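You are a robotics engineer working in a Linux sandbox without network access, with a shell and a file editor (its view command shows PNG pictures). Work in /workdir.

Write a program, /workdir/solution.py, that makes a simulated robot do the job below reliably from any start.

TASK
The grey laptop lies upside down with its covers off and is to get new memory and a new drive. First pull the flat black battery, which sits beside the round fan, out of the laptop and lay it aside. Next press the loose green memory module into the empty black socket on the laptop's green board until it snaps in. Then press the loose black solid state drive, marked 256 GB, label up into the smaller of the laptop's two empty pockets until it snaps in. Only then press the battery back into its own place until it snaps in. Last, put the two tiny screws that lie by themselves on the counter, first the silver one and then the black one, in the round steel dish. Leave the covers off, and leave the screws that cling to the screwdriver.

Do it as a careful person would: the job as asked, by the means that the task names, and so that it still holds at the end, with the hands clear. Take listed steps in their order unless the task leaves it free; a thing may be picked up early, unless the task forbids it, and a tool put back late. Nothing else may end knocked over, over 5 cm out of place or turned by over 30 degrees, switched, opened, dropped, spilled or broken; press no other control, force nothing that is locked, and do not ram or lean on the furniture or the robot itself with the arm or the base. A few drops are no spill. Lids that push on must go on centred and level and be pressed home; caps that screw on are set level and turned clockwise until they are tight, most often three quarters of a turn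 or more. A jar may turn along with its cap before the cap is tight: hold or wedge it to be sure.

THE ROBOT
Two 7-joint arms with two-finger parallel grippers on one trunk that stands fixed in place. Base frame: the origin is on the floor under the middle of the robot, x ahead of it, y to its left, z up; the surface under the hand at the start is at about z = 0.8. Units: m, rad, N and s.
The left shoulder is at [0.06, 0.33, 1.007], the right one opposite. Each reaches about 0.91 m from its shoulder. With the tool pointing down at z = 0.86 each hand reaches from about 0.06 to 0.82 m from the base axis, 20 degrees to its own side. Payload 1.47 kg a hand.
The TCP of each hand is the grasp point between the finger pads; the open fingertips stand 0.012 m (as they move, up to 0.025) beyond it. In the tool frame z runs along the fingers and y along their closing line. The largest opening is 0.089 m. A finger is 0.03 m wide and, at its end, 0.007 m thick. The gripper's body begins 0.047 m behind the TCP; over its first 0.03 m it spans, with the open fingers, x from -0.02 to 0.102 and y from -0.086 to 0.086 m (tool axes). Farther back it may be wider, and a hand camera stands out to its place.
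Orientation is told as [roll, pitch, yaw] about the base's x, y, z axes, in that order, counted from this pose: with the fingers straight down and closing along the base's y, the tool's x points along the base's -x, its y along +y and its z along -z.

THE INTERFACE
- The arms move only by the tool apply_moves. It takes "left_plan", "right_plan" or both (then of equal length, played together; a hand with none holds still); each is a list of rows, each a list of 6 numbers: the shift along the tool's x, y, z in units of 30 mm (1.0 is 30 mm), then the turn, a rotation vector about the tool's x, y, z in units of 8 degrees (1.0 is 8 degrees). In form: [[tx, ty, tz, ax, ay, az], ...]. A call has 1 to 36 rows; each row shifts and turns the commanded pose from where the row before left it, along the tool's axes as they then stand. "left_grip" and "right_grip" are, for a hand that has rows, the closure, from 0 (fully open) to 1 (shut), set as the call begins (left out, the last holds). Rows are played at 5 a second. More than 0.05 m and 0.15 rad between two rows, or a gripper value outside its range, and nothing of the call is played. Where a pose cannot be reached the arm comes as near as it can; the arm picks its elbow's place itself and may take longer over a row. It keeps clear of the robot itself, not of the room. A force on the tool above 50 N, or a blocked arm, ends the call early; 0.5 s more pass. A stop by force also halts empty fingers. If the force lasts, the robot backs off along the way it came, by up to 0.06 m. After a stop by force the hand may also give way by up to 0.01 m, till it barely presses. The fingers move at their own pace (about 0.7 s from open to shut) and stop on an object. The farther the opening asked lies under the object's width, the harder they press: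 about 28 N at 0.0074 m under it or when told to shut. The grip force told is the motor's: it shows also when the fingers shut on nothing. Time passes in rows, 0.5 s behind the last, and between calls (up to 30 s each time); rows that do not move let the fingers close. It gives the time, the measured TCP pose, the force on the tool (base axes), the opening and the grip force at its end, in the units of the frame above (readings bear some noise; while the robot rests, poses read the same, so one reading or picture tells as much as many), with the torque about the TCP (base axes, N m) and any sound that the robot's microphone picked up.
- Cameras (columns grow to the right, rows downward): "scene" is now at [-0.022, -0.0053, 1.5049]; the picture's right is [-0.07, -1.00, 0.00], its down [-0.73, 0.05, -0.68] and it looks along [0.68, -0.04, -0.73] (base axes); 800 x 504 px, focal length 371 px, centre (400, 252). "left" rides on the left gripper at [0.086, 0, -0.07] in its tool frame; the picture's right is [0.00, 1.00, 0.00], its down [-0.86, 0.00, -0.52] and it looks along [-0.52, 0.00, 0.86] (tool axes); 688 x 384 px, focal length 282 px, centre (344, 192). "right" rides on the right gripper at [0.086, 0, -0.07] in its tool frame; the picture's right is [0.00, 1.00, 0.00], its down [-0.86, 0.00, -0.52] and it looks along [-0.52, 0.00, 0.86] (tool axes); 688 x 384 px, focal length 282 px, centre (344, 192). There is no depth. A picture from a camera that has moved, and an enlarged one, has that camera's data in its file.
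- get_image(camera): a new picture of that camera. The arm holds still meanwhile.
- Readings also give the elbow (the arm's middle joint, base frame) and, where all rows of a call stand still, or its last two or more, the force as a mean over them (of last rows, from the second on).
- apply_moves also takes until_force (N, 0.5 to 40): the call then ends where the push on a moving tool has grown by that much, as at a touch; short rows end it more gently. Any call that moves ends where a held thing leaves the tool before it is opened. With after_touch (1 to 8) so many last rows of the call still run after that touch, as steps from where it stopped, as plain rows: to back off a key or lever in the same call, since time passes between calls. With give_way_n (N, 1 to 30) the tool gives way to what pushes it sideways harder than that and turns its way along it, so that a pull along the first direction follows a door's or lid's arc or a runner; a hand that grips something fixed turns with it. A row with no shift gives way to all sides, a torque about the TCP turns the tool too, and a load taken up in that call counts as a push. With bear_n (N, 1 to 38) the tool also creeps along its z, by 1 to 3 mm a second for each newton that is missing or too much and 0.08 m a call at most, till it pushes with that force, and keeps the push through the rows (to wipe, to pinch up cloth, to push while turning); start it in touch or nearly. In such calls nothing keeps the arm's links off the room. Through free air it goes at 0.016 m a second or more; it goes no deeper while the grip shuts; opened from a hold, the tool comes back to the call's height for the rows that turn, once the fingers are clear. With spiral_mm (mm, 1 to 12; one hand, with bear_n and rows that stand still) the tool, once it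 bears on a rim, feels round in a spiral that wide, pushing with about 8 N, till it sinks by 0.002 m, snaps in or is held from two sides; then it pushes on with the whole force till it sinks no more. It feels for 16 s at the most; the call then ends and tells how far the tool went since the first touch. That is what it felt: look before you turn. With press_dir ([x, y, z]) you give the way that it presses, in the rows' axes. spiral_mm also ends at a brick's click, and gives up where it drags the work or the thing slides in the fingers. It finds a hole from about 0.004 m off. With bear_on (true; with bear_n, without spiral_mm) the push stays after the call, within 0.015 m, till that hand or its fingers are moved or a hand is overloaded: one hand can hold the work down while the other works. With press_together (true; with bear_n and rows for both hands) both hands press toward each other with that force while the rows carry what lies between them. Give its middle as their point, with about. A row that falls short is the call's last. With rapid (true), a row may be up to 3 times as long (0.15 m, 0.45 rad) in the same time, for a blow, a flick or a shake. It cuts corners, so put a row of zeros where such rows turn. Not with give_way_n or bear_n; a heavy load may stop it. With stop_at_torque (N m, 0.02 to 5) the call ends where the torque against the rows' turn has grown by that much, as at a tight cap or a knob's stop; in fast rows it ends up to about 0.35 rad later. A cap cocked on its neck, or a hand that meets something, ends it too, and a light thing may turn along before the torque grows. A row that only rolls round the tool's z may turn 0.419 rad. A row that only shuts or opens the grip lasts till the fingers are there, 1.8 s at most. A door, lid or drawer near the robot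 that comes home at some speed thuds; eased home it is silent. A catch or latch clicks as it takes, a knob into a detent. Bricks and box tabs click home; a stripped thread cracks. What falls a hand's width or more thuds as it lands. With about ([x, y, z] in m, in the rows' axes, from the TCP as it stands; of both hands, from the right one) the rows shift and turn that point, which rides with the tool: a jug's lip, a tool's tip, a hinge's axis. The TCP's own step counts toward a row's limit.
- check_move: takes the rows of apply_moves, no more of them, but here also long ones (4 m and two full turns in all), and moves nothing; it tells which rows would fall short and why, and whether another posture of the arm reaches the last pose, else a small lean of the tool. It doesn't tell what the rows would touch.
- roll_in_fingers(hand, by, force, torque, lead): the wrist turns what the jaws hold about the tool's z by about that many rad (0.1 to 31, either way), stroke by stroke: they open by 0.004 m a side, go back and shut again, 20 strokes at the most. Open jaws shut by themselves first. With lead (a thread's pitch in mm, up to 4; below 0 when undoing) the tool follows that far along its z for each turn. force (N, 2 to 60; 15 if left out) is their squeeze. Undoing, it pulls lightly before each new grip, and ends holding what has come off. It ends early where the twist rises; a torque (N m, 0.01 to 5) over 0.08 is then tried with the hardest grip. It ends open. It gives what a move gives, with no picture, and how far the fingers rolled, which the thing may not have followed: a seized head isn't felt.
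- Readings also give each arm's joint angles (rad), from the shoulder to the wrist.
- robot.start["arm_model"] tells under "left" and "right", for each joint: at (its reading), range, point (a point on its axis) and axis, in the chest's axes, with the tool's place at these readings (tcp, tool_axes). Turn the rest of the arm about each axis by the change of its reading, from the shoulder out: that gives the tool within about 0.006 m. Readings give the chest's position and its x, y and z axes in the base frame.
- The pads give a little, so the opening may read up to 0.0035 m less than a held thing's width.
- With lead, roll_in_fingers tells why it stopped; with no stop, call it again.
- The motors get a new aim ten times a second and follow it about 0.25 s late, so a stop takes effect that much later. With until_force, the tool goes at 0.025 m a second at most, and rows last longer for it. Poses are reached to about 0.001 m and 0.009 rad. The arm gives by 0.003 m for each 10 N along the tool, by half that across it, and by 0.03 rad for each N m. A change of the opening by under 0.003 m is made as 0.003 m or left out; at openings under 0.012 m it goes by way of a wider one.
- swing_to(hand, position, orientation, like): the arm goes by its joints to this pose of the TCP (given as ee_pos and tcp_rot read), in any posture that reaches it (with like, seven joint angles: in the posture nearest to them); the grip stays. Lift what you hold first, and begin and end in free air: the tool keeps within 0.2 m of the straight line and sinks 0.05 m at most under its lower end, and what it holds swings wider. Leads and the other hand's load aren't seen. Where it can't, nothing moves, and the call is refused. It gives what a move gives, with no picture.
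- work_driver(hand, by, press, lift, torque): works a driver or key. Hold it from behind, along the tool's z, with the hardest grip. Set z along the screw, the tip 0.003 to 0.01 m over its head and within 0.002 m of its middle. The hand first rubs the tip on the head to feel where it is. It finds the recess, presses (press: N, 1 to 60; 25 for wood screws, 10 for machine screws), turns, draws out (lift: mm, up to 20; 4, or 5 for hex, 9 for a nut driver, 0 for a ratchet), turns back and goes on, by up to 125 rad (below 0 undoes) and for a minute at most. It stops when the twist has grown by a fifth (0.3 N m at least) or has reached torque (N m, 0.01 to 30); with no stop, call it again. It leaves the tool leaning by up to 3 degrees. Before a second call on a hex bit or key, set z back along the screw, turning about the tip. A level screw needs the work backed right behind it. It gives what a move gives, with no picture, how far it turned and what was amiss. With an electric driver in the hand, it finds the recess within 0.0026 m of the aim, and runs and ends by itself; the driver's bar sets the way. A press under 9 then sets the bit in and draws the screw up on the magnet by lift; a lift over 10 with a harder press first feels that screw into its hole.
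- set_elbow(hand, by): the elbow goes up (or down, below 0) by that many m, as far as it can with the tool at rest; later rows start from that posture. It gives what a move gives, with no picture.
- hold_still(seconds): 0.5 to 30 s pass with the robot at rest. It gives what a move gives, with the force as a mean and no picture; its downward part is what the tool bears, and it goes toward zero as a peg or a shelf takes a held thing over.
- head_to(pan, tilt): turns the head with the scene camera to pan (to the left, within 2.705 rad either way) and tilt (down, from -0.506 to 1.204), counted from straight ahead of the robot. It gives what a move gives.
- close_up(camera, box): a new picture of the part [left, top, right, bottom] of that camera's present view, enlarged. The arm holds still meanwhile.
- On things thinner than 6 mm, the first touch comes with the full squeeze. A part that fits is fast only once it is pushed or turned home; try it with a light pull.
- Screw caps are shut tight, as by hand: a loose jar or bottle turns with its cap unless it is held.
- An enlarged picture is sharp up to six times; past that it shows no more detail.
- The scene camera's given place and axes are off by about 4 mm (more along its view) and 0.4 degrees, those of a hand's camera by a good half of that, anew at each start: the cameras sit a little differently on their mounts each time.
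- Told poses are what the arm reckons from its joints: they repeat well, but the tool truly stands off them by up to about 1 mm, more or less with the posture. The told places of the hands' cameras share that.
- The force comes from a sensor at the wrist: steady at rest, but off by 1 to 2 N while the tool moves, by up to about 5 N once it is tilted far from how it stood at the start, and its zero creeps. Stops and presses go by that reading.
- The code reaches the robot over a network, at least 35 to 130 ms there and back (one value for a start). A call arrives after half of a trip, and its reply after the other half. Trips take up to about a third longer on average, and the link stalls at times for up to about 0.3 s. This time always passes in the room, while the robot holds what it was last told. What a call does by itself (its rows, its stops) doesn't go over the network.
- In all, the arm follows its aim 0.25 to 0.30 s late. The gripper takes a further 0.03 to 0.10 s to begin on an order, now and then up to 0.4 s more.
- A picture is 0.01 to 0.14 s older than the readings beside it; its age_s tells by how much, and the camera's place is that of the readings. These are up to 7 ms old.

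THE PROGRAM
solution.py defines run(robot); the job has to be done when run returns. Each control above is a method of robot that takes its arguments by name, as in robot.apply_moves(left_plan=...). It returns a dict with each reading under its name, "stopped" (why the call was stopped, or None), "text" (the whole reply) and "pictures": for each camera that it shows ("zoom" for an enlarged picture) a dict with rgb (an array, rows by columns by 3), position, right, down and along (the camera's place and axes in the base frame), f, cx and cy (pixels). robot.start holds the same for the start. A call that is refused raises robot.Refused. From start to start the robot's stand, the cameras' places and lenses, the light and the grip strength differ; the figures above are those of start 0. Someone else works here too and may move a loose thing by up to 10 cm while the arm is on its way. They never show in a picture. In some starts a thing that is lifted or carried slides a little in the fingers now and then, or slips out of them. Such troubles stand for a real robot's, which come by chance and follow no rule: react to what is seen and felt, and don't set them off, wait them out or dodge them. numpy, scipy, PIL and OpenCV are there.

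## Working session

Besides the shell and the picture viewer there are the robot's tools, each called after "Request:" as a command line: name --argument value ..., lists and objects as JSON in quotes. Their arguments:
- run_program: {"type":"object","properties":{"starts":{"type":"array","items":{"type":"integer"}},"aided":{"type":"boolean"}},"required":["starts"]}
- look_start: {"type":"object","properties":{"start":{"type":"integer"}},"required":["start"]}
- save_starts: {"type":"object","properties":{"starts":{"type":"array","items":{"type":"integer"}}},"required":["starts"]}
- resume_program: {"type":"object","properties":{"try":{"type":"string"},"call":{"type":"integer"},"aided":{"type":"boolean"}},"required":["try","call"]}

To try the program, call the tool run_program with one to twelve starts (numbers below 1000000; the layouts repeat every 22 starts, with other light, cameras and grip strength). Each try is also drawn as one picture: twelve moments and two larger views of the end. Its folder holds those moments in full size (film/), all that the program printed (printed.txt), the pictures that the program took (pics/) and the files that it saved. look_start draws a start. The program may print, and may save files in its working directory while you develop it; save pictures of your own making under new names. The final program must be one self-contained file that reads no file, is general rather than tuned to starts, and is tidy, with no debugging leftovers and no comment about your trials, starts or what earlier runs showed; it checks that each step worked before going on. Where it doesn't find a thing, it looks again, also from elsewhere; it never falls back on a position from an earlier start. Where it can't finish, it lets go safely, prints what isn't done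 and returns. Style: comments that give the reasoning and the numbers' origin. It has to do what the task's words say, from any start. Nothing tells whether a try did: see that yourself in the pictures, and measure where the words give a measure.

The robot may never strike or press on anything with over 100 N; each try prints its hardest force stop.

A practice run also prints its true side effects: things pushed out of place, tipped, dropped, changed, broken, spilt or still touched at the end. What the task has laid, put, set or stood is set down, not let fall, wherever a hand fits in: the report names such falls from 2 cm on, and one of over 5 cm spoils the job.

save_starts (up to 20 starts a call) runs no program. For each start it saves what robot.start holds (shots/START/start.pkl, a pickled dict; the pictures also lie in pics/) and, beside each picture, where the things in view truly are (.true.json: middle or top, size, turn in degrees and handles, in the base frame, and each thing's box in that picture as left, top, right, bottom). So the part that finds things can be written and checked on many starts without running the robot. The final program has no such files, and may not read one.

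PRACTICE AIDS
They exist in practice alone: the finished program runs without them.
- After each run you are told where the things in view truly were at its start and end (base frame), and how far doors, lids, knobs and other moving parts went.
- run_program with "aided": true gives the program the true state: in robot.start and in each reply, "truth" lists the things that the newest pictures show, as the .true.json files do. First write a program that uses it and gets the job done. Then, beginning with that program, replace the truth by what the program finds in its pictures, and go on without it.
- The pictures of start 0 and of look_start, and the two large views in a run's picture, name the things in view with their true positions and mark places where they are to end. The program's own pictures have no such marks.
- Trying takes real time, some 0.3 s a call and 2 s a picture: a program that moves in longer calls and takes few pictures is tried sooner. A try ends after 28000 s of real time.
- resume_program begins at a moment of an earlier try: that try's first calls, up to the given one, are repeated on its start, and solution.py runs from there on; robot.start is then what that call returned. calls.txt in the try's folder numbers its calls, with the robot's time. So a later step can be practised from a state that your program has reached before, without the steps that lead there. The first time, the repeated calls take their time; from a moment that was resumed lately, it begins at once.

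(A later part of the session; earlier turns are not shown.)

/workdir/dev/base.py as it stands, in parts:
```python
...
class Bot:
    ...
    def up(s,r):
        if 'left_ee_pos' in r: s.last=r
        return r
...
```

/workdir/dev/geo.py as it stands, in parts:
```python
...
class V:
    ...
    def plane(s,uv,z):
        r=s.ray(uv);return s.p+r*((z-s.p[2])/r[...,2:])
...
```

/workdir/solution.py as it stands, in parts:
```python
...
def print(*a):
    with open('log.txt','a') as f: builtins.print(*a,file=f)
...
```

View /tmp/a.png

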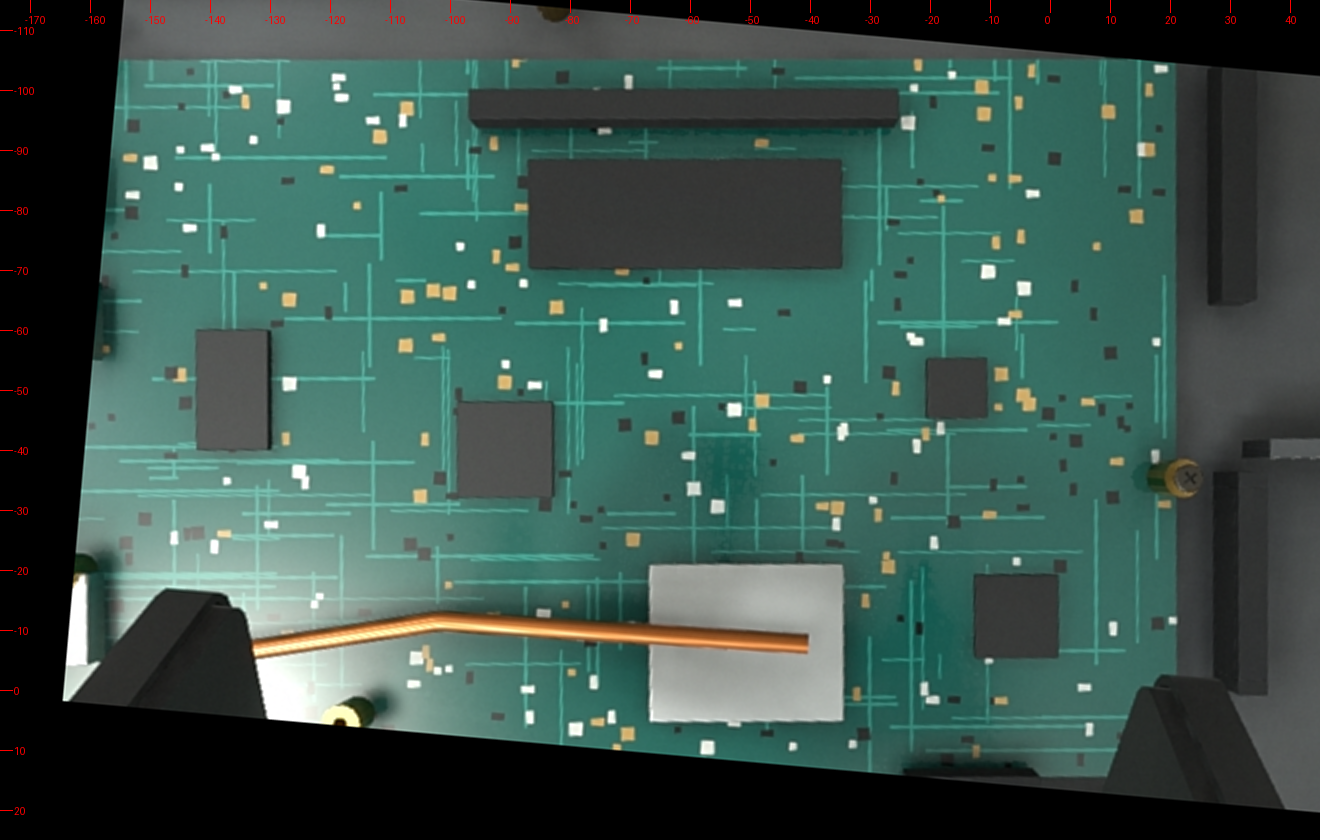

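```bash
mkdir -p /workdir/src && cd /workdir
cat > src/1_geometry.py <<'E'
"""Fits new memory and a new drive into an opened laptop and clears two screws away."""
import cv2
import numpy as np
from numpy.linalg import inv, norm
from scipy.optimize import least_squares
from scipy.spatial.transform import Rotation

MM = 0.001
UP = np.array([0.0, 0.0, 1.0])


class Trouble(Exception):
    """A step did not work; the text says what was seen or felt."""


# ------------------------------------------------------------------ geometry

def pose(position=(0, 0, 0), angles=(0, 0, 0)):
    """The 4 x 4 transform of a position and of roll, pitch and yaw."""
    transform = np.eye(4)
    transform[:3, :3] = Rotation.from_euler("xyz", angles).as_matrix()
    transform[:3, 3] = position
    return transform


def position_of(transform):
    return transform[:3, 3].copy()


def angles_of(transform):
    return Rotation.from_matrix(transform[:3, :3]).as_euler("xyz")


def yaw_of(transform):
    return angles_of(transform)[2]


def tilt_of(transform):
    return np.arccos(np.clip(transform[2, 2], -1, 1))


def turned(yaw):
    return pose(angles=(0, 0, yaw))


def raised(transform, height):
    return pose(height * UP) @ transform


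def levelled(transform):
    return pose(position_of(transform), (0, 0, yaw_of(transform)))


def apply(transform, points):
    return np.asarray(points, float) @ transform[:3, :3].T + transform[:3, 3]


def wrapped(angle):
    return (angle + np.pi) % (2 * np.pi) - np.pi


def apart(one, other):
    """The distance of two points as seen from above."""
    return norm((np.asarray(one) - other)[..., :2], axis=-1)


class Grid:
    """Square cells around the origin of a plane; rows run along its x, columns along its y."""

    def __init__(self, plane, size, step):
        self.plane, self.step = plane, step
        self.shape = tuple(2 * int(side / step / 2) + 1 for side in np.broadcast_to(size, 2))
        self.corner = -step * (np.array(self.shape) // 2)

    def offsets(self):
        return self.corner[:, None, None] + self.step * np.indices(self.shape)

    def points(self):
        return apply(self.plane, np.dstack([*self.offsets(), np.zeros(self.shape)]))

    def point(self, cell):
        return apply(self.plane, [*(self.corner + self.step * np.array(cell)), 0])


# ------------------------------------------------------------------ pictures

def blur(image, sigma):
    return cv2.GaussianBlur(image, (0, 0), sigma)


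def peak(image):
    return np.unravel_index(np.argmax(image), image.shape)


class View:
    """A picture with the pose of its camera; mount corrects the pose that is told."""

    def __init__(self, picture, mount=np.eye(4), hidden_below=np.inf):
        axes = np.column_stack([picture["right"], picture["down"], picture["along"]])
        self.told = pose(picture["position"])
        self.told[:3, :3] = Rotation.from_matrix(axes).as_matrix()
        self.camera = self.told @ mount
        self.focal = picture["f"]
        # The told centre counts from the picture's edge, OpenCV from the middle of a pixel.
        self.lens = np.array([[self.focal, 0, picture["cx"] - 0.5],
                              [0, self.focal, picture["cy"] - 0.5], [0, 0, 1]])
        rows = min(len(picture["rgb"]), picture["cy"] + self.focal * hidden_below)
        self.rgb = np.ascontiguousarray(picture["rgb"][:max(int(rows), 2)], np.uint8)

    def flatten(self, grid):
        """The colour of each cell of the grid, and whether the cell is in the picture."""
        cells = np.array([[0, grid.step, grid.corner[0]], [grid.step, 0, grid.corner[1]],
                          [0, 0, 0], [0, 0, 1]])
        to_camera = inv(self.camera) @ grid.plane
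        to_pixels = self.lens @ (to_camera @ cells)[:3]

        def warp(image):
            return cv2.warpPerspective(image, to_pixels, grid.shape[::-1],
                                       flags=cv2.INTER_LINEAR | cv2.WARP_INVERSE_MAP)

        # Cells wider than a pixel would alias, so the picture is smoothed to their size first.
        pixels_per_cell = grid.step * self.focal / abs(inv(to_camera)[2, 3])
        colours = blur(np.float32(self.rgb), 0.4 * pixels_per_cell)
        return warp(colours), warp(np.ones(colours.shape[:2], np.float32)) > 0.999


def relief(colours, seen):
    """Edges and spots of brightness and hue, with the contrast evened out.

    Light, shadows, glare and colour cast vary slowly across a picture and drop out. Hue
    counts double because the green board is hardly brighter than its grey case. Contrast
    under about 4 grey levels is grain and stays weak.
    """
    seen = np.float32(seen)
    channels = cv2.cvtColor(colours, cv2.COLOR_RGB2YCrCb) * np.float32([1, 2, 2])

    def smooth(image, sigma):
        weight = blur(seen, sigma)[..., None] + 1e-6
        return blur(image * seen[..., None], sigma).reshape(image.shape) / weight

    detail = smooth(channels, 0.8) - smooth(channels, 3.5)
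    contrast = smooth((detail ** 2).sum(2, keepdims=True), 5)
    return seen[..., None] * detail / np.sqrt(contrast + 4 ** 2)


def likeness(one, other):
    return float((one * other).sum() / (norm(one) * norm(other) + 1e-6))


class Face:
    """The flat top of a thing: at first a sketch of it, later its own photograph."""

    CELL = 0.2 * MM

    def __init__(self, size, ground, patches, coarse, flat=None):
        """All in mm: patches are (x from, x to, y from, y to, colour) on the ground colour;
        coarse is the cell in which they still show; flat is the part in one plane."""
        self.size, self.coarse = np.array(size) * MM, coarse * MM
        self.flat = np.array(flat or size) * MM
        x, y = Grid(pose(), self.size, self.CELL).offsets() / MM
        self.colours = np.full((*x.shape, 3), ground, np.float32)
        for x0, x1, y0, y1, colour in patches:
            self.colours[(x0 <= x) & (x <= x1) & (y0 <= y) & (y <= y1)] = colour
        self.photographed = False

    def photograph(self, view, place):
        colours, seen = view.flatten(Grid(place, self.size, self.CELL))
        self.colours[seen], self.photographed = colours[seen], True

    def pattern(self, grid):
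        """The relief that a grid shows whose plane is given in the face's own frame."""
        cells = np.float32(grid.points()[..., :2] / self.CELL + np.array(self.colours.shape[:2]) // 2)
        colours = cv2.remap(blur(self.colours, 0.5 * grid.step / self.CELL), cells[..., 1],
                            cells[..., 0], cv2.INTER_LINEAR, borderMode=cv2.BORDER_REPLICATE)
        return relief(colours, (abs(grid.points()[..., :2]) <= self.size / 2).all(2))

    def search(self, view, plane, size, yaws=np.radians(np.arange(0, 360, 7.5))):
        """The likeliest pose of the face within an area of that size on a plane."""
        span = norm(self.size)
        area = Grid(plane, size + span, self.coarse)
        scene = relief(*view.flatten(area))
        finds = []
        for yaw in yaws:
            pattern = self.pattern(Grid(turned(-yaw), span, self.coarse))
            scores = cv2.matchTemplate(scene, pattern, cv2.TM_CCORR) / (pattern ** 2).sum()
            place = plane @ turned(yaw)
            place[:3, 3] = area.point(np.add(peak(scores), len(pattern) // 2))
            finds.append((scores.max(), place))
        return max(finds, key=lambda find: find[0])[1]

    def fit(self, view, place, may_tilt=True):
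        """Refines a pose by Gauss-Newton steps on ever finer cells; gives pose and likeness."""
        free = [0, 1, 2, 3, 4, 5] if may_tilt else [0, 1, 2, 5]
        pixel = norm(position_of(view.camera) - position_of(place)) / view.focal
        finest = max(1.2 * pixel, (0.3 if self.photographed else 0.5) * MM)
        for step in np.geomspace(self.coarse, min(finest, self.coarse), 4):
            x, y = Grid(pose(), self.flat, step).offsets()[..., None]
            pattern = self.pattern(Grid(pose(), self.flat, step))
            along_x, along_y = np.gradient(pattern, step, axis=(0, 1))
            # Seen from the eye, a point that rises moves away from the eye's foot.
            eye = position_of(inv(place) @ view.camera)
            rise = (along_x * (x - eye[0]) + along_y * (y - eye[1])) / eye[2]
            slopes = np.stack([along_x, along_y, rise, rise * y, -rise * x,
                               along_y * x - along_x * y], -1)[..., free]
            for _ in range(20):
                colours, seen = view.flatten(Grid(place, self.flat, step))
                if seen.mean() < 0.3:
                    return place, 0.0
                shown, wanted = relief(colours, seen)[seen], pattern[seen]
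                score = likeness(shown, wanted)
                rows = slopes[seen].reshape(-1, len(free))
                change = np.zeros(6)
                change[free] = np.linalg.solve(rows.T @ rows, rows.T @ (score * wanted - shown).ravel())
                # What the pattern does not explain weakens the pull, hence the gain.
                change /= max(score, 0.5)
                place = place @ pose(change[:3], np.clip(change[3:], -0.1, 0.1))
                if norm(change[:3]) + norm(change[3:]) * norm(self.flat) / 2 < 0.1 * step:
                    break
        return place, score

E
cat > src/2_things.py <<'E'

# ------------------------------------------------------------------ the things
# Sizes and markings are measured on the things, in mm, with x across and y along each face.
# A part's frame is the middle of its top, turned the way it sits in the laptop.

BLACK, GREY, PRINT, WHITE = (50, 50, 50), (85, 85, 88), (160, 160, 160), (230, 230, 230)
TEAL, GREEN, GOLD, CREAM = (55, 125, 110), (55, 120, 80), (170, 155, 65), (200, 198, 155)


def board_face():
    return Face((130, 190), GREY, [
        (-60.3, 60.3, -90.3, 90.3, TEAL),
        (-43.8, -25.7, -17, 35.3, BLACK), (-55.5, -49.5, -26.5, 45, BLACK),     # socket
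        (-15.5, 4.5, -71.8, -59.3, BLACK), (-3.6, 12.5, -28.6, -12.5, BLACK),   # chips
        (-10.8, -0.8, 49.2, 59.4, BLACK), (25, 39, 57.2, 71.3, BLACK),
        (23.4, 49.6, 3.2, 35.4, PRINT)], coarse=4)                              # heat spreader


def battery_face():
    small_print = [(x, x + 1.7, y, 45.9, PRINT) for x, y in
                   [(-19.3, -44.8), (-15.7, -45.5), (-12.1, -39.2), (-8.4, -40.8), (-4.7, -40.4)]]
    ratings = [(2.4, 6.9, y0, y1, PRINT) for y0, y1 in [(-28.2, -10), (-6, 23.3), (26.8, 44.8)]]
    title = [(13.3, 18.3, -9, 19.7, PRINT), (13.3, 18.3, 22.8, 45, PRINT)]
    return Face((52, 107), BLACK, small_print + ratings + title, coarse=1.6)


def module_face():
    # The label and the chips stand 1.4 mm over the green card, so only they are fitted.
    return Face((30, 67), GREEN, [
        (-15, -12, -32, 32, GOLD), (-6, 8, -29.5, 29.5, BLACK), (-5.5, 7.5, -22, 22, WHITE),
        (1, 6.4, -19.9, -2.4, PRINT), (-3.7, -0.9, -19, -2.2, PRINT),
        (3, 5.6, 1, 20, PRINT), (-3.2, -0.7, 3, 20, PRINT)], coarse=1.3, flat=(19, 64))


def drive_face():
    small_print = [(x, x + 1.7, y, 39.7, PRINT) for x, y in
                   [(-25, 4.2), (-21.2, 11.5), (-17.1, 5.4), (-13.2, 3.5)]]
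    return Face((66, 96), BLACK, small_print + [
        (-26.6, -10.4, -33.3, -4.6, WHITE), (-22.4, -12.8, -29.1, -8, PRINT),   # bar code
        (-0.3, 26.5, -35.1, -5.5, CREAM),                                       # sticker
        (0.5, 13.8, 16.2, 38, PRINT), (0.5, 13.8, -1.7, 12.1, PRINT),           # 256 GB
        (-6.7, -3.1, -10.7, 38.7, PRINT), (18.6, 22.7, 1, 39, PRINT)], coarse=2.2)

E
cat > dev/build.sh <<'E'
#!/bin/bash
cd /workdir; cat src/[0-9]_*.py > dev/core.py; cat dev/core.py "$@" > solution.py; python3 -m py_compile solution.py && wc -l solution.py
E
chmod +x dev/build.sh; cat src/[0-9]_*.py > dev/core.py
cat > dev/t2.py <<'E'
from core import *
import pickle,time,json
np.set_printoptions(precision=1,suppress=True,linewidth=160)
fx=np.load('fix0.npy');M=pose(fx[:3],fx[3:6]);print(fx*1000)
def ld(n,m=M): return View(pickle.load(open(f'/workdir/runs/{n}.pkl','rb'))['pic'],m)
def go(face,n,z,size=0.2,tilt=False,m=M,c=None):
    v=ld(n,m) if isinstance(n,str) else n;t=time.time()
    if c is None: c=v.camera[:3,3]+v.camera[:3,2]*(z-v.camera[2,3])/v.camera[2,2]
    p=face.search(v,pose(c),size);t1=time.time();q,s=face.fit(v,p,tilt)
    print(n if isinstance(n,str) else '',p[:2,3]*1000,round(np.degrees(yaw_of(p))),'->',q[:3,3]*1000,np.degrees(angles_of(q)),'%.2f'%s,'t %.1f %.1f'%(t1-t,time.time()-t1))
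    return v,q
if __name__=='__main__':
    f=board_face()
    for k in range(0,22,3):
        go(f,View(pickle.load(open(f'/workdir/shots/{k}/start.pkl','rb'))['pictures']['scene']),.815,np.array([.7,1.4]),c=[.55,0,.815])
    v,q=go(f,'003_start0/r_lap_far',.815);v,q=go(f,'004_start0/v00z',.815);f.photograph(v,q)
    for k in range(7): go(f,f'004_start0/v{k:02d}z',.815,tilt=True)
    f=module_face();go(f,'003_start0/r_right_far',.806,.8);go(f,'003_start0/l_ssd_far',.806,.8);v,q=go(f,'003_start0/r_ram_z',.806);f.photograph(v,q)
    for n in ['004_start0/ram0z','004_start0/ram1z','004_start0/ram2z','006_start0/end0','003_start0/r_right_far','003_start0/l_ssd_far']: go(f,n,.806,.5,tilt=True)
    f=battery_face();go(f,'003_start0/r_lap_far',.82,.5);go(f,'003_start0/l_ssd_far',.806,.8);v,q=go(f,'003_start0/r_bat_z',.82);f.photograph(v,q)
    for n in ['006_start0/end2','003_start0/r_lap_far','003_start0/l_ssd_far']: go(f,n,.806,.5,tilt=True)
    f=drive_face();go(f,'003_start0/l_ssd_far',.807,.8,m=np.eye(4));go(f,'003_start0/r_right_far',.807,.8);go(f,'006_start0/end1',.82);v,q=go(f,'003_start0/l_ssd_z',.807,m=np.eye(4));f.photograph(v,q)
    for n in ['006_start0/end1','003_start0/r_right_far']: go(f,n,.806,.5,tilt=True)
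E
cd dev && python3 t2.py
```

```text
[  3.3   2.5  -0.1   1.6  -0.7   2.1 814.7]
 [410. -48.] 7 -> [402.3 -50.2 827.5] [0.  0.  5.9] 0.62 t 3.3 0.3
 [410. -44.] 7 -> [402.9 -45.5 828.3] [0.  0.  5.8] 0.62 t 2.8 0.2
 [414. -44.] 7 -> [410.1 -47.1 820.5] [0.  0.  5.7] 0.61 t 2.3 0.3
 [414. -32.] 7 -> [406.3 -35.7 830.7] [0.  0.  6.3] 0.60 t 3.2 0.3
 [414. -40.] 7 -> [413.2 -43.5 820.3] [0.  0.  5.9] 0.63 t 2.9 0.3
 [410. -40.] 7 -> [396.5 -43.4 837.7] [0.  0.  5.7] 0.61 t 3.2 0.3
 [470. -92.] 7 -> [455.9 -92.  836.7] [0.  0.  5.2] 0.60 t 2.1 0.2
 [ 462. -100.] 7 -> [450.6 -99.2 832. ] [0.  0.  6.2] 0.63 t 1.9 0.2
003_start0/r_lap_far [415.5 -44.7] 7 -> [414.9 -46.7 813.4] [0.  0.  5.1] 0.52 t 1.5 0.1
004_start0/v00z [413.9 -47.1] 7 -> [416.  -46.4 815.6] [0. 0. 5.] 0.39 t 1.5 0.3
004_start0/v00z [413.9 -47.1] 7 -> [416.  -46.4 815.6] [-0.  0.  5.] 0.98 t 1.5 0.4
004_start0/v01z [415.9 -46.5] 7 -> [415.6 -46.8 815.4] [-0.   0.4  5. ] 0.62 t 1.5 0.9
004_start0/v02z [416.6 -45.9] 7 -> [415.7 -45.9 815.6] [ 0.  -0.1  5. ] 0.65 t 1.6 0.4
004_start0/v03z [418.6 -44.6] 7 -> [415.9 -45.8 815.4] [0.1 0.  4.9] 0.77 t 1.5 0.4
004_start0/v04z [416.4 -44.8] 7 -> [415.7 -45.9 815.2] [0.4 0.  5. ] 0.88 t 1.5 0.4
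004_start0/v05z [415.1 -46.5] 7 -> [416.2 -46.1 815.4] [ 0.  -0.3  4.9] 0.67 t 1.5 0.4
004_start0/v06z [414.4 -46.3] 7 -> [416.4 -46.4 815.3] [-0.  -0.3  4.9] 0.64 t 1.6 0.5
003_start0/r_right_far [ 441.7 -252.6] -8 -> [ 442.6 -253.9  812.4] [ 0.   0.  -9.1] 0.97 t 2.8 0.0
003_start0/l_ssd_far [490.8 410.5] 0 -> [493.1 396.7 891.2] [0.  0.  7.4] 0.53 t 4.1 0.2
003_start0/r_ram_z [ 441.6 -252.1] -8 -> [ 441.8 -252.5  806.1] [ 0.  0. -9.] 0.93 t 0.5 0.1
004_start0/ram0z [ 441.7 -252.8] -8 -> [ 441.7 -252.8  806.3] [ 0.1 -0.4 -9. ] 0.99 t 2.1 0.1
004_start0/ram1z [ 441.  -252.6] -8 -> [ 441.  -252.4  806. ] [-0.2 -0.4 -9.1] 0.95 t 2.0 0.1
004_start0/ram2z [ 441.2 -252. ] -8 -> [ 441.6 -251.5  806.4] [ 0.2  0.1 -9. ] 0.92 t 2.0 0.1
006_start0/end0 [383.6 -42.1] 7 -> [383.5 -40.9 820.9] [ 0.3 -0.1  5.4] 0.99 t 1.8 0.1
003_start0/r_right_far [ 441.7 -252.6] -8 -> [ 442.5 -253.8  812.2] [-3.4  3.3 -8.8] 0.98 t 1.8 0.0
003_start0/l_ssd_far [490.8 410.5] 0 -> [536.6 431.3 581.8] [21.8 79.3 54. ] -0.04 t 2.0 3.1
003_start0/r_lap_far [505.2 -12.7] 7 -> [505.3 -12.3 820.9] [0.  0.  5.3] 0.83 t 1.2 0.1
003_start0/l_ssd_far [460.1 250.4] 180 -> [459.7 250.2 806.8] [   0.    0. -180.] 0.49 t 3.2 0.1
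003_start0/r_bat_z [506.4 -11.9] 7 -> [506.2 -12.2 822.1] [0.  0.  5.1] 0.77 t 0.6 0.1
006_start0/end2 [510.  -10.3] 7 -> [508.2 -11.6 822.5] [ 0.1 -0.3  4.9] 0.97 t 1.3 0.2
003_start0/r_lap_far [508.3 -12.7] 7 -> [505.2 -12.4 821. ] [ 0.7 -0.5  5.3] 0.93 t 1.3 0.1
003_start0/l_ssd_far [458.5 434.4] 180 -> [458.4 429.8 948.3] [  32.1   25.6 -161.4] 0.38 t 1.3 0.6
003_start0/l_ssd_far [490.1 336.3] 0 -> [491.5 336.1 798.4] [0.  0.  0.2] 0.92 t 2.2 0.0
003_start0/r_right_far [ 557.8 -559.9] -90 -> [ 553.  -550.2  818.6] [  0.    0.  -91.7] 0.42 t 1.6 0.1
006_start0/end1 [368.  104.7] 7 -> [368.6 104.3 817. ] [0.  0.  6.4] 0.80 t 0.5 0.1
003_start0/l_ssd_z [490.  337.3] 0 -> [491.2 336.3 799.2] [0.  0.  0.1] 0.79 t 0.5 0.1
006_start0/end1 [368.  104.7] 7 -> [368.6 104.4 817. ] [-0.1  0.3  6.4] 0.98 t 0.9 0.2
003_start0/r_right_far [ 505.  -509.3] 180 -> [ 504.7 -487.7  821.3] [  25.7   18.7 -170.1] 0.46 t 1.0 0.2
```

```bash
cd /workdir && python3 - <<'E'
import pickle,numpy as np
np.set_printoptions(precision=2,suppress=True,linewidth=170)
for k in range(0,22,2):
    s=pickle.load(open(f'shots/{k}/start.pkl','rb'));o=[]
    for h,sg in(('left',1),('right',-1)):
        p=np.array(s[h+'_ee_pos']);az=np.arctan2(p[1]-sg*.33,p[0]-.06)
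        o+=[p,np.array(s[h+'_tcp_rot']),round(s[h+'_tcp_rot'][2]-az,2),round(sg*(3+s[h+'_joint angles'][6]),2)]
    print(k,*o)
print([k for k in s]);print(s['arm_model']['left'])
print(s['head pan, tilt'])
E
grep -v "^ *TRUE" runs/008_start7/log.txt | cut -c1-200 | sed -n 20,62p
```

```text
0 [0.44 0.15 1.06] [0. 0. 0.] 0.45 0.43 [ 0.36 -0.16  1.16] [-0.  0.  0.] -0.52 -0.57
2 [0.45 0.13 1.06] [0. 0. 0.] 0.49 0.39 [ 0.33 -0.21  1.13] [0. 0. 0.] -0.42 -0.6
4 [0.41 0.21 1.08] [-0.  0.  0.] 0.32 0.28 [ 0.36 -0.16  1.14] [0. 0. 0.] -0.51 -0.59
6 [0.35 0.18 1.1 ] [ 0. -0. -0.] 0.48 0.64 [ 0.37 -0.12  1.15] [ 0.  0. -0.] -0.6 -0.54
8 [0.38 0.09 1.12] [0. 0. 0.] 0.64 0.54 [ 0.4  -0.24  1.09] [ 0.  0. -0.] -0.27 -0.57
10 [0.35 0.18 1.15] [-0.  0.  0.] 0.48 0.58 [ 0.37 -0.11  1.08] [0. 0. 0.] -0.6 -0.56
12 [0.37 0.13 1.09] [0. 0. 0.] 0.58 0.6 [ 0.37 -0.12  1.13] [0. 0. 0.] -0.58 -0.56
14 [0.36 0.16 1.15] [ 0. -0.  0.] 0.53 0.59 [ 0.35 -0.17  1.16] [0. 0. 0.] -0.51 -0.58
16 [0.37 0.13 1.11] [0. 0. 0.] 0.57 0.59 [ 0.36 -0.14  1.1 ] [0. 0. 0.] -0.55 -0.56
18 [0.36 0.16 1.15] [-0.  0.  0.] 0.53 0.57 [ 0.43 -0.18  1.07] [0. 0. 0.] -0.39 -0.56
20 [0.37 0.14 1.15] [0. 0. 0.] 0.56 0.6 [ 0.4  -0.23  1.09] [0. 0. 0.] -0.28 -0.57
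['stopped', 'text', 'clock', 'left_ee_pos', 'left_tcp_rot', 'left_wrist_force', 'left_torque', 'left_grip_width', 'left_gripper_force', 'left_joint angles', 'left_elbow', 'right_ee_pos', 'right_tcp_rot', 'right_wrist_force', 'right_torque', 'right_grip_width', 'right_gripper_force', 'right_joint angles', 'right_elbow', 'chest position', 'chest axes', 'head pan, tilt', 'pictures', 'arm_model']
{'at': [1.16326, -0.40439, -0.44663, 1.86977, -0.17104, 1.63974, -2.40489], 'range': [[-3.05433, 3.05433], [-2.02458, 2.05949], [-3.05433, 3.05433], [-0.05236, 3.15905], [-3.05433, 3.05433], [-1.65806, 3.10669], [-3.05433, 3.05433]], 'point': [[0.06, 0.33, 0.0], [0.06, 0.33, 0.0], [0.0143, 0.4358, 0.2694], [0.0524, 0.4049, 0.288], [0.3105, 0.1886, 0.3876], [0.3105, 0.1886, 0.3876], [0.3667, 0.1375, 0.2906]], 'axis': [[0.0, 0.0, -1.0], [0.9181, 0.3963, 0.0], [0.1559, -0.3613, -0.9193], [0.6707, 0.722, -0.17], [-0.7389, 0.6703, -0.0684], [0.6719, 0.7407, -0.0001], [0.0004, -0.0002, 1.0]], 'slides': [False, False, False, False, False, False, False], 'tcp': [0.3667, 0.1376, 0.1408], 'tool_axes': [[-1.0, 0.0, 0.0004], [0.0, 1.0, 0.0002], [-0.0004, 0.0002, -1.0]]}
[-0.19, 0.986]
right go [ 0.5432 -0.4213  0.8265] | t 17.7 p [0.5433, -0.422, 0.8265] r [0.002, 0.0, -1.485] F [0.0, -0.1, 0.1] T [0.0, 0.01, 0.0] w 0.056 gf 27.7 stopped in row 6 (right hand): the force on the tool
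right go [ 0.5432 -0.4213  0.89  ] | t 20.1 p [0.5431, -0.4213, 0.8909] r [0.003, 0.0, -1.485] F [0.1, 0.1, 0.0] T [-0.01, 0.02, 0.0] w 0.0664 gf 0.1  
right go [ 0.495 -0.252  0.89 ] | t 23.1 p [0.495, -0.2521, 0.8896] r [-0.001, -0.004, -0.161] F [0.2, -0.1, -0.1] T [0.01, 0.02, 0.0] w 0.0765 gf 0.0  
   SEEN blk None [ 0.62  -0.24   0.804] -90.0 0
right go [ 0.495  -0.252   0.8318] | t 24.2 p [0.4953, -0.2521, 0.8319] r [-0.002, -0.003, -0.164] F [0.0, -0.2, 0.0] T [0.04, -0.01, 0.0] w 0.0765 gf 0.1  
right go [ 0.495  -0.252   0.8218] | t 26.0 p [0.4957, -0.2525, 0.8214] r [-0.002, -0.003, -0.157] F [0.0, 0.1, 0.2] T [-0.01, 0.0, 0.0] w 0.0765 gf 0.2  
right grip | t 27.4 p [0.4957, -0.2522, 0.8215] r [-0.002, -0.003, -0.157] F [0.0, 0.2, 0.3] T [0.02, 0.0, 0.0] w 0.0677 gf 27.7  
   INHAND eight gigabyte memory module [ 3.8 -0.1 17. ] -99.0 0
right go [ 0.495 -0.252  0.865] | t 29.8 p [0.4957, -0.2524, 0.865] r [-0.002, -0.003, -0.155] F [0.3, 0.0, -0.4] T [0.01, 0.05, 0.0] w 0.0677 gf 28.3  
   INHAND eight gigabyte memory module [ 3.8  0.1 16.9] -85.0 0
right go [ 0.4346 -0.04    0.865 ] | t 31.6 p [0.4357, -0.0398, 0.8639] r [0.0, -0.003, 0.089] F [0.2, -0.2, -0.4] T [0.04, 0.02, 0.0] w 0.0677 gf 27.3  
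   INHAND eight gigabyte memory module [ 3.6  0.9 17.1] -85.0 0
right go [ 0.4346 -0.04    0.845 ] | t 32.5 p [0.4356, -0.0406, 0.8441] r [0.0, -0.002, 0.089] F [0.2, 0.1, 0.0] T [-0.02, 0.03, 0.0] w 0.0677 gf 28.1  
   INHAND eight gigabyte memory module [ 3.9 -0.1 17.2] -85.0 0
right go [ 0.4346 -0.04    0.8372] | t 34.4 p [0.4358, -0.0396, 0.8372] r [0.0, -0.003, 0.089] F [-0.4, 0.2, 0.0] T [-0.03, -0.02, 0.0] w 0.0677 gf 27.6 stopped in row 6 (right hand): the force on the
   INHAND eight gigabyte memory module [ 3.9  0.3 17.2] -85.0 0
right go [ 0.4345 -0.04    0.8352] | t 35.2 p [0.4358, -0.04, 0.8372] r [0.0, -0.005, 0.089] F [-0.7, 0.6, 3.5] T [-0.07, 0.01, -0.01] w 0.0677 gf 27.6  
   INHAND eight gigabyte memory module [ 3.8  0.6 17. ] -85.0 0
right go [ 0.4344 -0.0399  0.8332] | t 36.0 p [0.4358, -0.0393, 0.837] r [0.0, -0.005, 0.087] F [-0.3, -0.3, 7.0] T [-0.11, 0.05, -0.01] w 0.0677 gf 27.7  
   INHAND eight gigabyte memory module [ 4.3  0.5 17.5] -85.0 0
right go [ 0.4344 -0.0399  0.8312] | t 36.8 p [0.4362, -0.0392, 0.8365] r [0.002, -0.007, 0.087] F [-1.5, -1.0, 9.6] T [-0.07, 0.04, 0.0] w 0.0677 gf 27.7  
   INHAND eight gigabyte memory module [ 3.5  0.4 16.7] -85.0 0
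right go [ 0.4341 -0.0401  0.8292] | t 37.5 p [0.4364, -0.0391, 0.8367] r [0.0, -0.007, 0.087] F [-3.0, -1.8, 13.4] T [-0.15, 0.07, 0.0] w 0.0677 gf 27.6  
   INHAND eight gigabyte memory module [ 3.6  0.3 17.2] -85.0 0
right go [ 0.4337 -0.0404  0.8272] | t 38.4 p [0.4365, -0.039, 0.8362] r [0.002, -0.007, 0.087] F [-4.4, -2.8, 16.2] T [-0.14, 0.05, 0.0] w 0.0677 gf 27.8  
   INHAND eight gigabyte memory module [ 3.5  0.1 15.3] -85.0 0
right go [ 0.433  -0.0408  0.8252] | t 39.2 p [0.4363, -0.0389, 0.8343] r [0.004, -0.011, 0.088] F [-2.5, -1.3, 16.3] T [-0.15, 0.06, 0.0] w 0.0677 gf 28.0  snap
   INHAND eight gigabyte memory module [ 4.   0.6 15.6] -85.0 0
right go [ 0.4363 -0.0389  0.8343] | t 40.0 p [0.436, -0.0392, 0.8346] r [0.0, -0.005, 0.089] F [-2.6, -1.0, 2.4] T [0.04, -0.1, 0.01] w 0.0677 gf 27.2  
right go [ 0.4363 -0.0389  0.89  ] | t 42.4 p [0.4369, -0.0391, 0.8902] r [0.002, -0.005, 0.089] F [0.0, 0.1, -0.4] T [0.0, -0.01, -0.01] w 0.0765 gf 0.0  
right go [ 0.55 -0.3   0.92] | t 45.0 p [0.5505, -0.3012, 0.9207] r [-0.004, 0.003, 0.089] F [0.2, 0.0, -0.2] T [0.0, 0.02, 0.0] w 0.0765 gf 0.1  
left go [0.54 0.34 0.89] | t 47.6 p [0.5403, 0.3398, 0.89] r [-0.004, 0.002, 1.571] F [0.1, -0.3, 0.3] T [0.05, 0.02, 0.0] w 0.0788 gf 0.0  
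left go [0.54   0.34   0.8325] | t 48.7 p [0.5408, 0.3396, 0.8338] r [-0.004, 0.002, 1.571] F [-0.3, 0.2, 0.4] T [-0.03, -0.04, 0.0] w 0.0788 gf 0.0  
left go [0.54   0.34   0.8225] | t 51.2 p [0.5404, 0.3396, 0.8232] r [-0.004, 0.002, 1.571] F [-0.3, 0.3, -0.1] T [-0.05, -0.05, 0.0] w 0.0788 gf 0.0  
left grip | t 52.6 p [0.5405, 0.3395, 0.8234] r [-0.004, 0.002, 1.571] F [0.0, 0.4, -0.2] T [-0.05, -0.01, 0.0] w 0.0696 gf 27.6  
   INHAND solid state drive [-0.5  0.5 20.3] -90.0 0
left go [0.54  0.34  0.865] | t 55.0 p [0.5404, 0.3405, 0.8653] r [-0.005, 0.002, 1.571] F [-0.2, 0.2, -0.8] T [-0.02, -0.04, 0.0] w 0.0696 gf 27.8  
   INHAND solid state drive [-48.7 -22.6  49.8] -89.0 12
left go [0.4576 0.1802 0.865 ] | t 56.7 p [0.4578, 0.1801, 0.8656] r [-0.007, 0.0, 1.627] F [0.0, 0.1, 0.1] T [-0.03, 0.01, 0.0] w 0.0 gf 14.6 stopped in row 5 (left hand): the held thing left the too
   INHAND solid state drive [-102.3  -59.    24.4] -89.0 12
   INHAND solid state drive [-114.5  -65.7   21.3] -89.0 12
left go [0.4232 0.1135 0.8342] | t 66.8 p [0.4195, 0.1141, 0.8371] r [-0.007, 0.002, 1.625] F [0.0, -0.2, 2.7] T [-0.05, -0.03, -0.01] w 0.0 gf 15.2 stopped in row 8 (left hand): the force on the tool
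   MOVED solid state drive (array([0.479, 0.232, 0.816]), np.float64(0.017453292519943295)) [0.484 0.234 0.816] -87.0 12
```

```bash
cd /workdir && python3 - <<'E'
import re
s=open('src/1_geometry.py').read()
old=s[s.index('    def pattern(self, grid):'):s.index('    def search(')]
new='''    def pattern(self, grid):
        """The relief that a grid shows whose plane is given in the face's own frame."""
        if grid.step not in self.smoothed:
            self.smoothed = {grid.step: blur(self.colours, 0.4 * grid.step / self.CELL)}
        points = grid.points()[..., :2]
        cells = np.float32(points / self.CELL + np.array(self.colours.shape[:2]) // 2)
        colours = cv2.remap(self.smoothed[grid.step], cells[..., 1], cells[..., 0],
                            cv2.INTER_LINEAR, borderMode=cv2.BORDER_REPLICATE)
        return relief(colours, (abs(points) <= self.size / 2).all(2))

'''
s=s.replace(old,new).replace("        self.photographed = False\n","        self.photographed, self.smoothed = False, {}\n").replace("self.colours[seen], self.photographed = colours[seen], True","self.colours[seen], self.photographed, self.smoothed = colours[seen], True, {}")
open('src/1_geometry.py','w').write(s)
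E
cat > src/3_robot.py <<'E'

# ------------------------------------------------------------------ the robot

FULLY_OPEN = 88.7 * MM


def finger_reach(opening):
    """How far the fingertips stand beyond the TCP; they swing on an arc (measured, in mm)."""
    return MM * np.interp(opening / MM, [0, 13, 27, 40, 53, 62, 71, 80, 88.7],
                          [24.6, 25.4, 25.3, 24.3, 22.6, 20.8, 18.4, 15.9, 12.1])


class Link:
    """The robot's controls, its latest readings and all that it has heard."""

    def __init__(self, robot):
        self.robot, self.readings, self.heard = robot, dict(robot.start), ""

    def call(self, control, **arguments):
        try:
            reply = getattr(self.robot, control)(**arguments)
        except self.robot.Refused as refusal:
            raise Trouble(f"{control} was refused: {refusal}") from refusal
        self.readings.update(reply)
        self.heard += str(reply.get("heard") or "")
        return reply


class Arm:
    """One arm with its gripper and camera.

    A hand pose is the TCP's position with the told roll, pitch and yaw, so its z points up
    the fingers, its y along their closing line, and the camera sits on its -x side.
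    """

    TO_TOOL = np.array([-1, 1, -1])
    # The fingers fill the picture from 0.125 rad under its axis on. The middle of the free
    # part above them looks 0.28 rad ahead of the fingers' direction.
    FINGER_LINE, GAZE = 0.125, 0.28

    def __init__(self, link, name, side):
        self.link, self.name, self.side = link, name, side
        self.shoulder = np.array([0.06, 0.33 * side, 1.007])
        self.lens = link.robot.start["pictures"][name]
        self.camera = inv(self.pose) @ View(self.lens).told
        self.mount = np.eye(4)

    def reading(self, name):
        return np.array(self.link.readings[f"{self.name}_{name}"], float)

    @property
    def pose(self):
        return pose(self.reading("ee_pos"), self.reading("tcp_rot"))

    @property
    def opening(self):
        return float(self.reading("grip_width"))

    @property
    def force(self):
        return self.reading("wrist_force")

    @property
    def tips(self):
        return apply(self.pose, -finger_reach(self.opening) * UP)

    def bearing(self, point):
        return np.arctan2(point[1] - self.shoulder[1], point[0] - self.shoulder[0])

    def twist(self, hand):
        """The last joint's angle: it is mid-range with the camera 3 rad round from the shoulder."""
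        return wrapped(yaw_of(hand) - self.bearing(position_of(hand)) - 3.0 * self.side)

    def stretch(self, hand):
        """How much of its 0.635 m the arm needs to the wrist, 0.247 m up and 0.076 m in from the TCP."""
        wrist = apply(hand, 0.247 * UP) - self.shoulder
        outward = wrist - hand[:3, 2] * (wrist @ hand[:3, 2])
        return norm(wrist - 0.076 * outward / norm(outward)) / 0.635

    def reaches(self, hand):
        return self.stretch(hand) < 0.985 and abs(self.twist(hand)) < 2.8

    def play(self, poses, opening=None, touch=None):
        """Plays the steps between the poses; tells whether a touch of that many N ended them."""
        steps = [inv(before) @ after for before, after in zip(poses, poses[1:])]
        rows = [np.r_[position_of(step) * self.TO_TOOL / 0.03,
                      Rotation.from_matrix(step[:3, :3]).as_rotvec(degrees=True) * self.TO_TOOL / 8
                      ].tolist() for step in steps]
        options = {} if touch is None else {"until_force": touch}
        if opening is not None:
            options[f"{self.name}_grip"] = float(np.clip(1 - opening / FULLY_OPEN, 0, 1))
        for first in range(0, len(rows), 36):
            options[f"{self.name}_plan"] = rows[first:first + 36]
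            stop = self.link.call("apply_moves", **options)["stopped"]
            if stop and "as much as was asked" in stop:
                return True
            if stop:
                raise Trouble(stop)
        return False

    def glide(self, target, pace=0.04, opening=None, touch=None):
        """Goes straight to a pose, so many m a row, turning the way that the wrist can."""
        start, end = position_of(self.pose), position_of(target)
        angles = angles_of(self.pose)
        joint = self.side * self.reading("joint angles")[6]
        turn = angles_of(target) - angles
        if abs(wrapped(turn[2])) < 0.3 and norm(end - start) < 0.1:
            turn[2] = wrapped(turn[2])
        else:
            turn[2] = (self.twist(target) - joint - wrapped(self.twist(self.pose) - joint)
                       + self.bearing(end) - self.bearing(start))
        # A row may turn by 0.15 rad at most.
        rows = int(max(norm(end - start) / pace, norm(turn) / 0.13)) + 1
        return self.play([pose(start + share * (end - start), angles + share * turn)
                          for share in np.linspace(0, 1, rows + 1)], opening, touch)

    def move(self, target, pace=0.04, opening=None, within=4 * MM):
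        """Glides until the hand is there; the joints stick by about 1 mm, which repeats make up."""
        for _ in range(4):
            self.glide(target, pace, opening)
            if norm(position_of(self.pose) - position_of(target)) < within:
                break

    def shift(self, by, pace=0.02, opening=None, touch=None):
        """Shifts the commanded pose, which under load is not the measured one."""
        return self.glide(pose(by) @ self.pose, pace, opening, touch)

    def grip(self, opening):
        self.play([self.pose] * 4, opening)
        return self.opening

    def travel(self, target, height, pace=0.04, opening=None):
        """Goes up, across with the TCP no lower than that height, and down."""
        if self.pose[2, 3] < height - 3 * MM:
            self.shift((height - self.pose[2, 3]) * UP, pace)
        self.move(raised(target, max(height - target[2, 3], 0)), pace, opening)
        if target[2, 3] < height:
            self.move(target, pace)

    def viewpoint(self, point, distance, yaw, lean=0.0):
        """The hand pose from which the camera gazes down at a point, leaning by that angle."""
        hand = pose(angles=(0, self.GAZE + lean, yaw))
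        gaze = np.array([np.sin(self.GAZE), 0, -np.cos(self.GAZE)])
        hand[:3, 3] = point - apply(hand, position_of(self.camera) + distance * gaze)
        return hand

    def picture(self, point, span, with_fingers=False):
        """A view so enlarged that this span around the point fills its height."""
        full = np.array(self.lens["rgb"].shape[1::-1])
        seen = apply(inv(self.pose @ self.camera @ self.mount), point)
        half = full / 2 * np.clip(span * self.lens["f"] / seen[2] / full[1], 1 / 6, 0.9)
        middle = [self.lens["cx"], self.lens["cy"]] + self.lens["f"] * seen[:2] / seen[2]
        middle = np.clip(middle, half, full - half)
        box = [int(edge) for edge in (*(middle - half), *(middle + half))]
        reply = self.link.call("close_up", camera=self.name, box=box)
        view = View(reply["pictures"]["zoom"], self.mount, np.inf if with_fingers else self.FINGER_LINE)
        return view

E
cat > dev/hook.py <<'E'

# ---- dev harness
import builtins as _b, pickle as _pk, json as _json, time as _time
np.set_printoptions(precision=1,suppress=True,linewidth=200)
def log(*a):
    with open('log.txt','a') as f: _b.print(*a,file=f)
def fmt(T): return f"{position_of(T)*1000} {np.degrees(angles_of(T))}"
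_call=Link.call
def _spy(self,control,**k):
    r=_call(self,control,**k);self.n=getattr(self,'n',0)+1
    if control=='apply_moves':
        for h in('left','right'):
            if h+'_plan' in k:
                log(f"  #{self.n} {h[0]} n{len(k[h+'_plan'])} t{r['clock']}",np.array(r[h+'_ee_pos'])*1000,np.degrees(r[h+'_tcp_rot']),'F',r[h+'_wrist_force'],'w %.1f'%(r[h+'_grip_width']*1000),'q7',r[h+'_joint angles'][6],'U' if 'until_force' in k else '',(r['stopped'] or '')[28:80],r.get('heard') or '')
    else: log(f"  #{self.n} {control} {k} {r.get('heard') or ''}")
    return r
Link.call=_spy
_fit=Face.fit
def _fitspy(self,view,place,*a,**k):
    p,s=_fit(self,view,place,*a,**k);log(f"    fit {self.size[0]*1000:.0f} {fmt(p)} {s:.2f}");return p,s
Face.fit=_fitspy
def keep(name,obj):
    def plain(o):
        if isinstance(o,View): return dict(o.__dict__)
        if isinstance(o,(list,tuple)): return [plain(x) for x in o]
        return o
    _pk.dump(plain(obj),open(name+'.pkl','wb'))
E
cat > dev/x1.py <<'E'
def run(robot):
    link=Link(robot);L,R=Arm(link,'left',1),Arm(link,'right',-1)
    def park(a): a.travel(pose((0.3,0.55*a.side,1.0),(0,0,np.pi)),0.95)
    park(L);park(R)
    link.call('head_to',pan=0,tilt=0.95)
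    v=View(link.call('close_up',camera='scene',box=[133,84,667,420])['pictures']['zoom']);keep('scene',v)
    f=board_face();g=f.search(v,pose((.55,0,.815)),np.array([.7,1.2]));f.fit(v,g,False)
    c=position_of(g)
    for a in(R,L):
        vs=[]
        for d,turn,lean in [(0.2,0,0),(0.34,0,0),(0.22,1.6,0.5),(0.22,1.6,-0.4),(0.22,0,-0.4),(0.22,0,0.5),(0.22,-1.6,0.5),(0.22,-1.6,-0.4),(0.15,-1.6,-0.28)]:
            t=a.viewpoint(c,d,(yaw_of(g)+np.pi) if turn==0 else a.bearing(c)+np.pi+turn,lean);log('stretch',a.stretch(t),a.twist(t),fmt(t))
            a.travel(t,0.87);vs.append(a.picture(c,0.15))
            if not f.photographed:
                g,s=f.fit(vs[0],f.search(vs[0],g,0.06),False);f.photograph(vs[0],g);c=position_of(g)
        keep('cal_'+a.name,vs)
        vs=[]
        for j,y in enumerate(np.array([0.08,0.24,0.40,0.56])*a.side+c[1]+0.07):
            for x in (c[0]+np.array([-0.06,0.04,0.14,0.24,0.33]))[::1-2*(j%2)]:
                p=np.array([x,y,0.8]);t=a.viewpoint(p,0.32,np.pi);log('stretch',a.stretch(t),a.twist(t),fmt(t))
                a.travel(t,0.87);vs.append(a.picture(p,0.23))
        keep('sweep_'+a.name,vs)
        vs=[];off=c-[0.416,-0.046,0.8147];off=np.round(off/0.05)*0.05
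        for p in ([(0.57,-0.24,0.803),(0.69,-0.07,0.83),(0.442,-0.252,0.806)] if a is R else [(0.431,0.228,0.803),(0.49,0.34,0.807)]):
            p=p+off;scr=abs(p[2]-0.803)<1e-4
            for lean in ([-0.4,0,0.4] if scr or p[2]>0.82 else [0]):
                a.travel(a.viewpoint(p,0.18 if p[2]<0.82 else 0.26,a.bearing(p)+np.pi,lean),0.87);vs.append(a.picture(p,0.06 if scr else 0.13 if p[2]<0.82 else 0.2))
        keep('close_'+a.name,vs)
        park(a)
E
dev/build.sh dev/hook.py dev/x1.py
```

```text
480 solution.py
```

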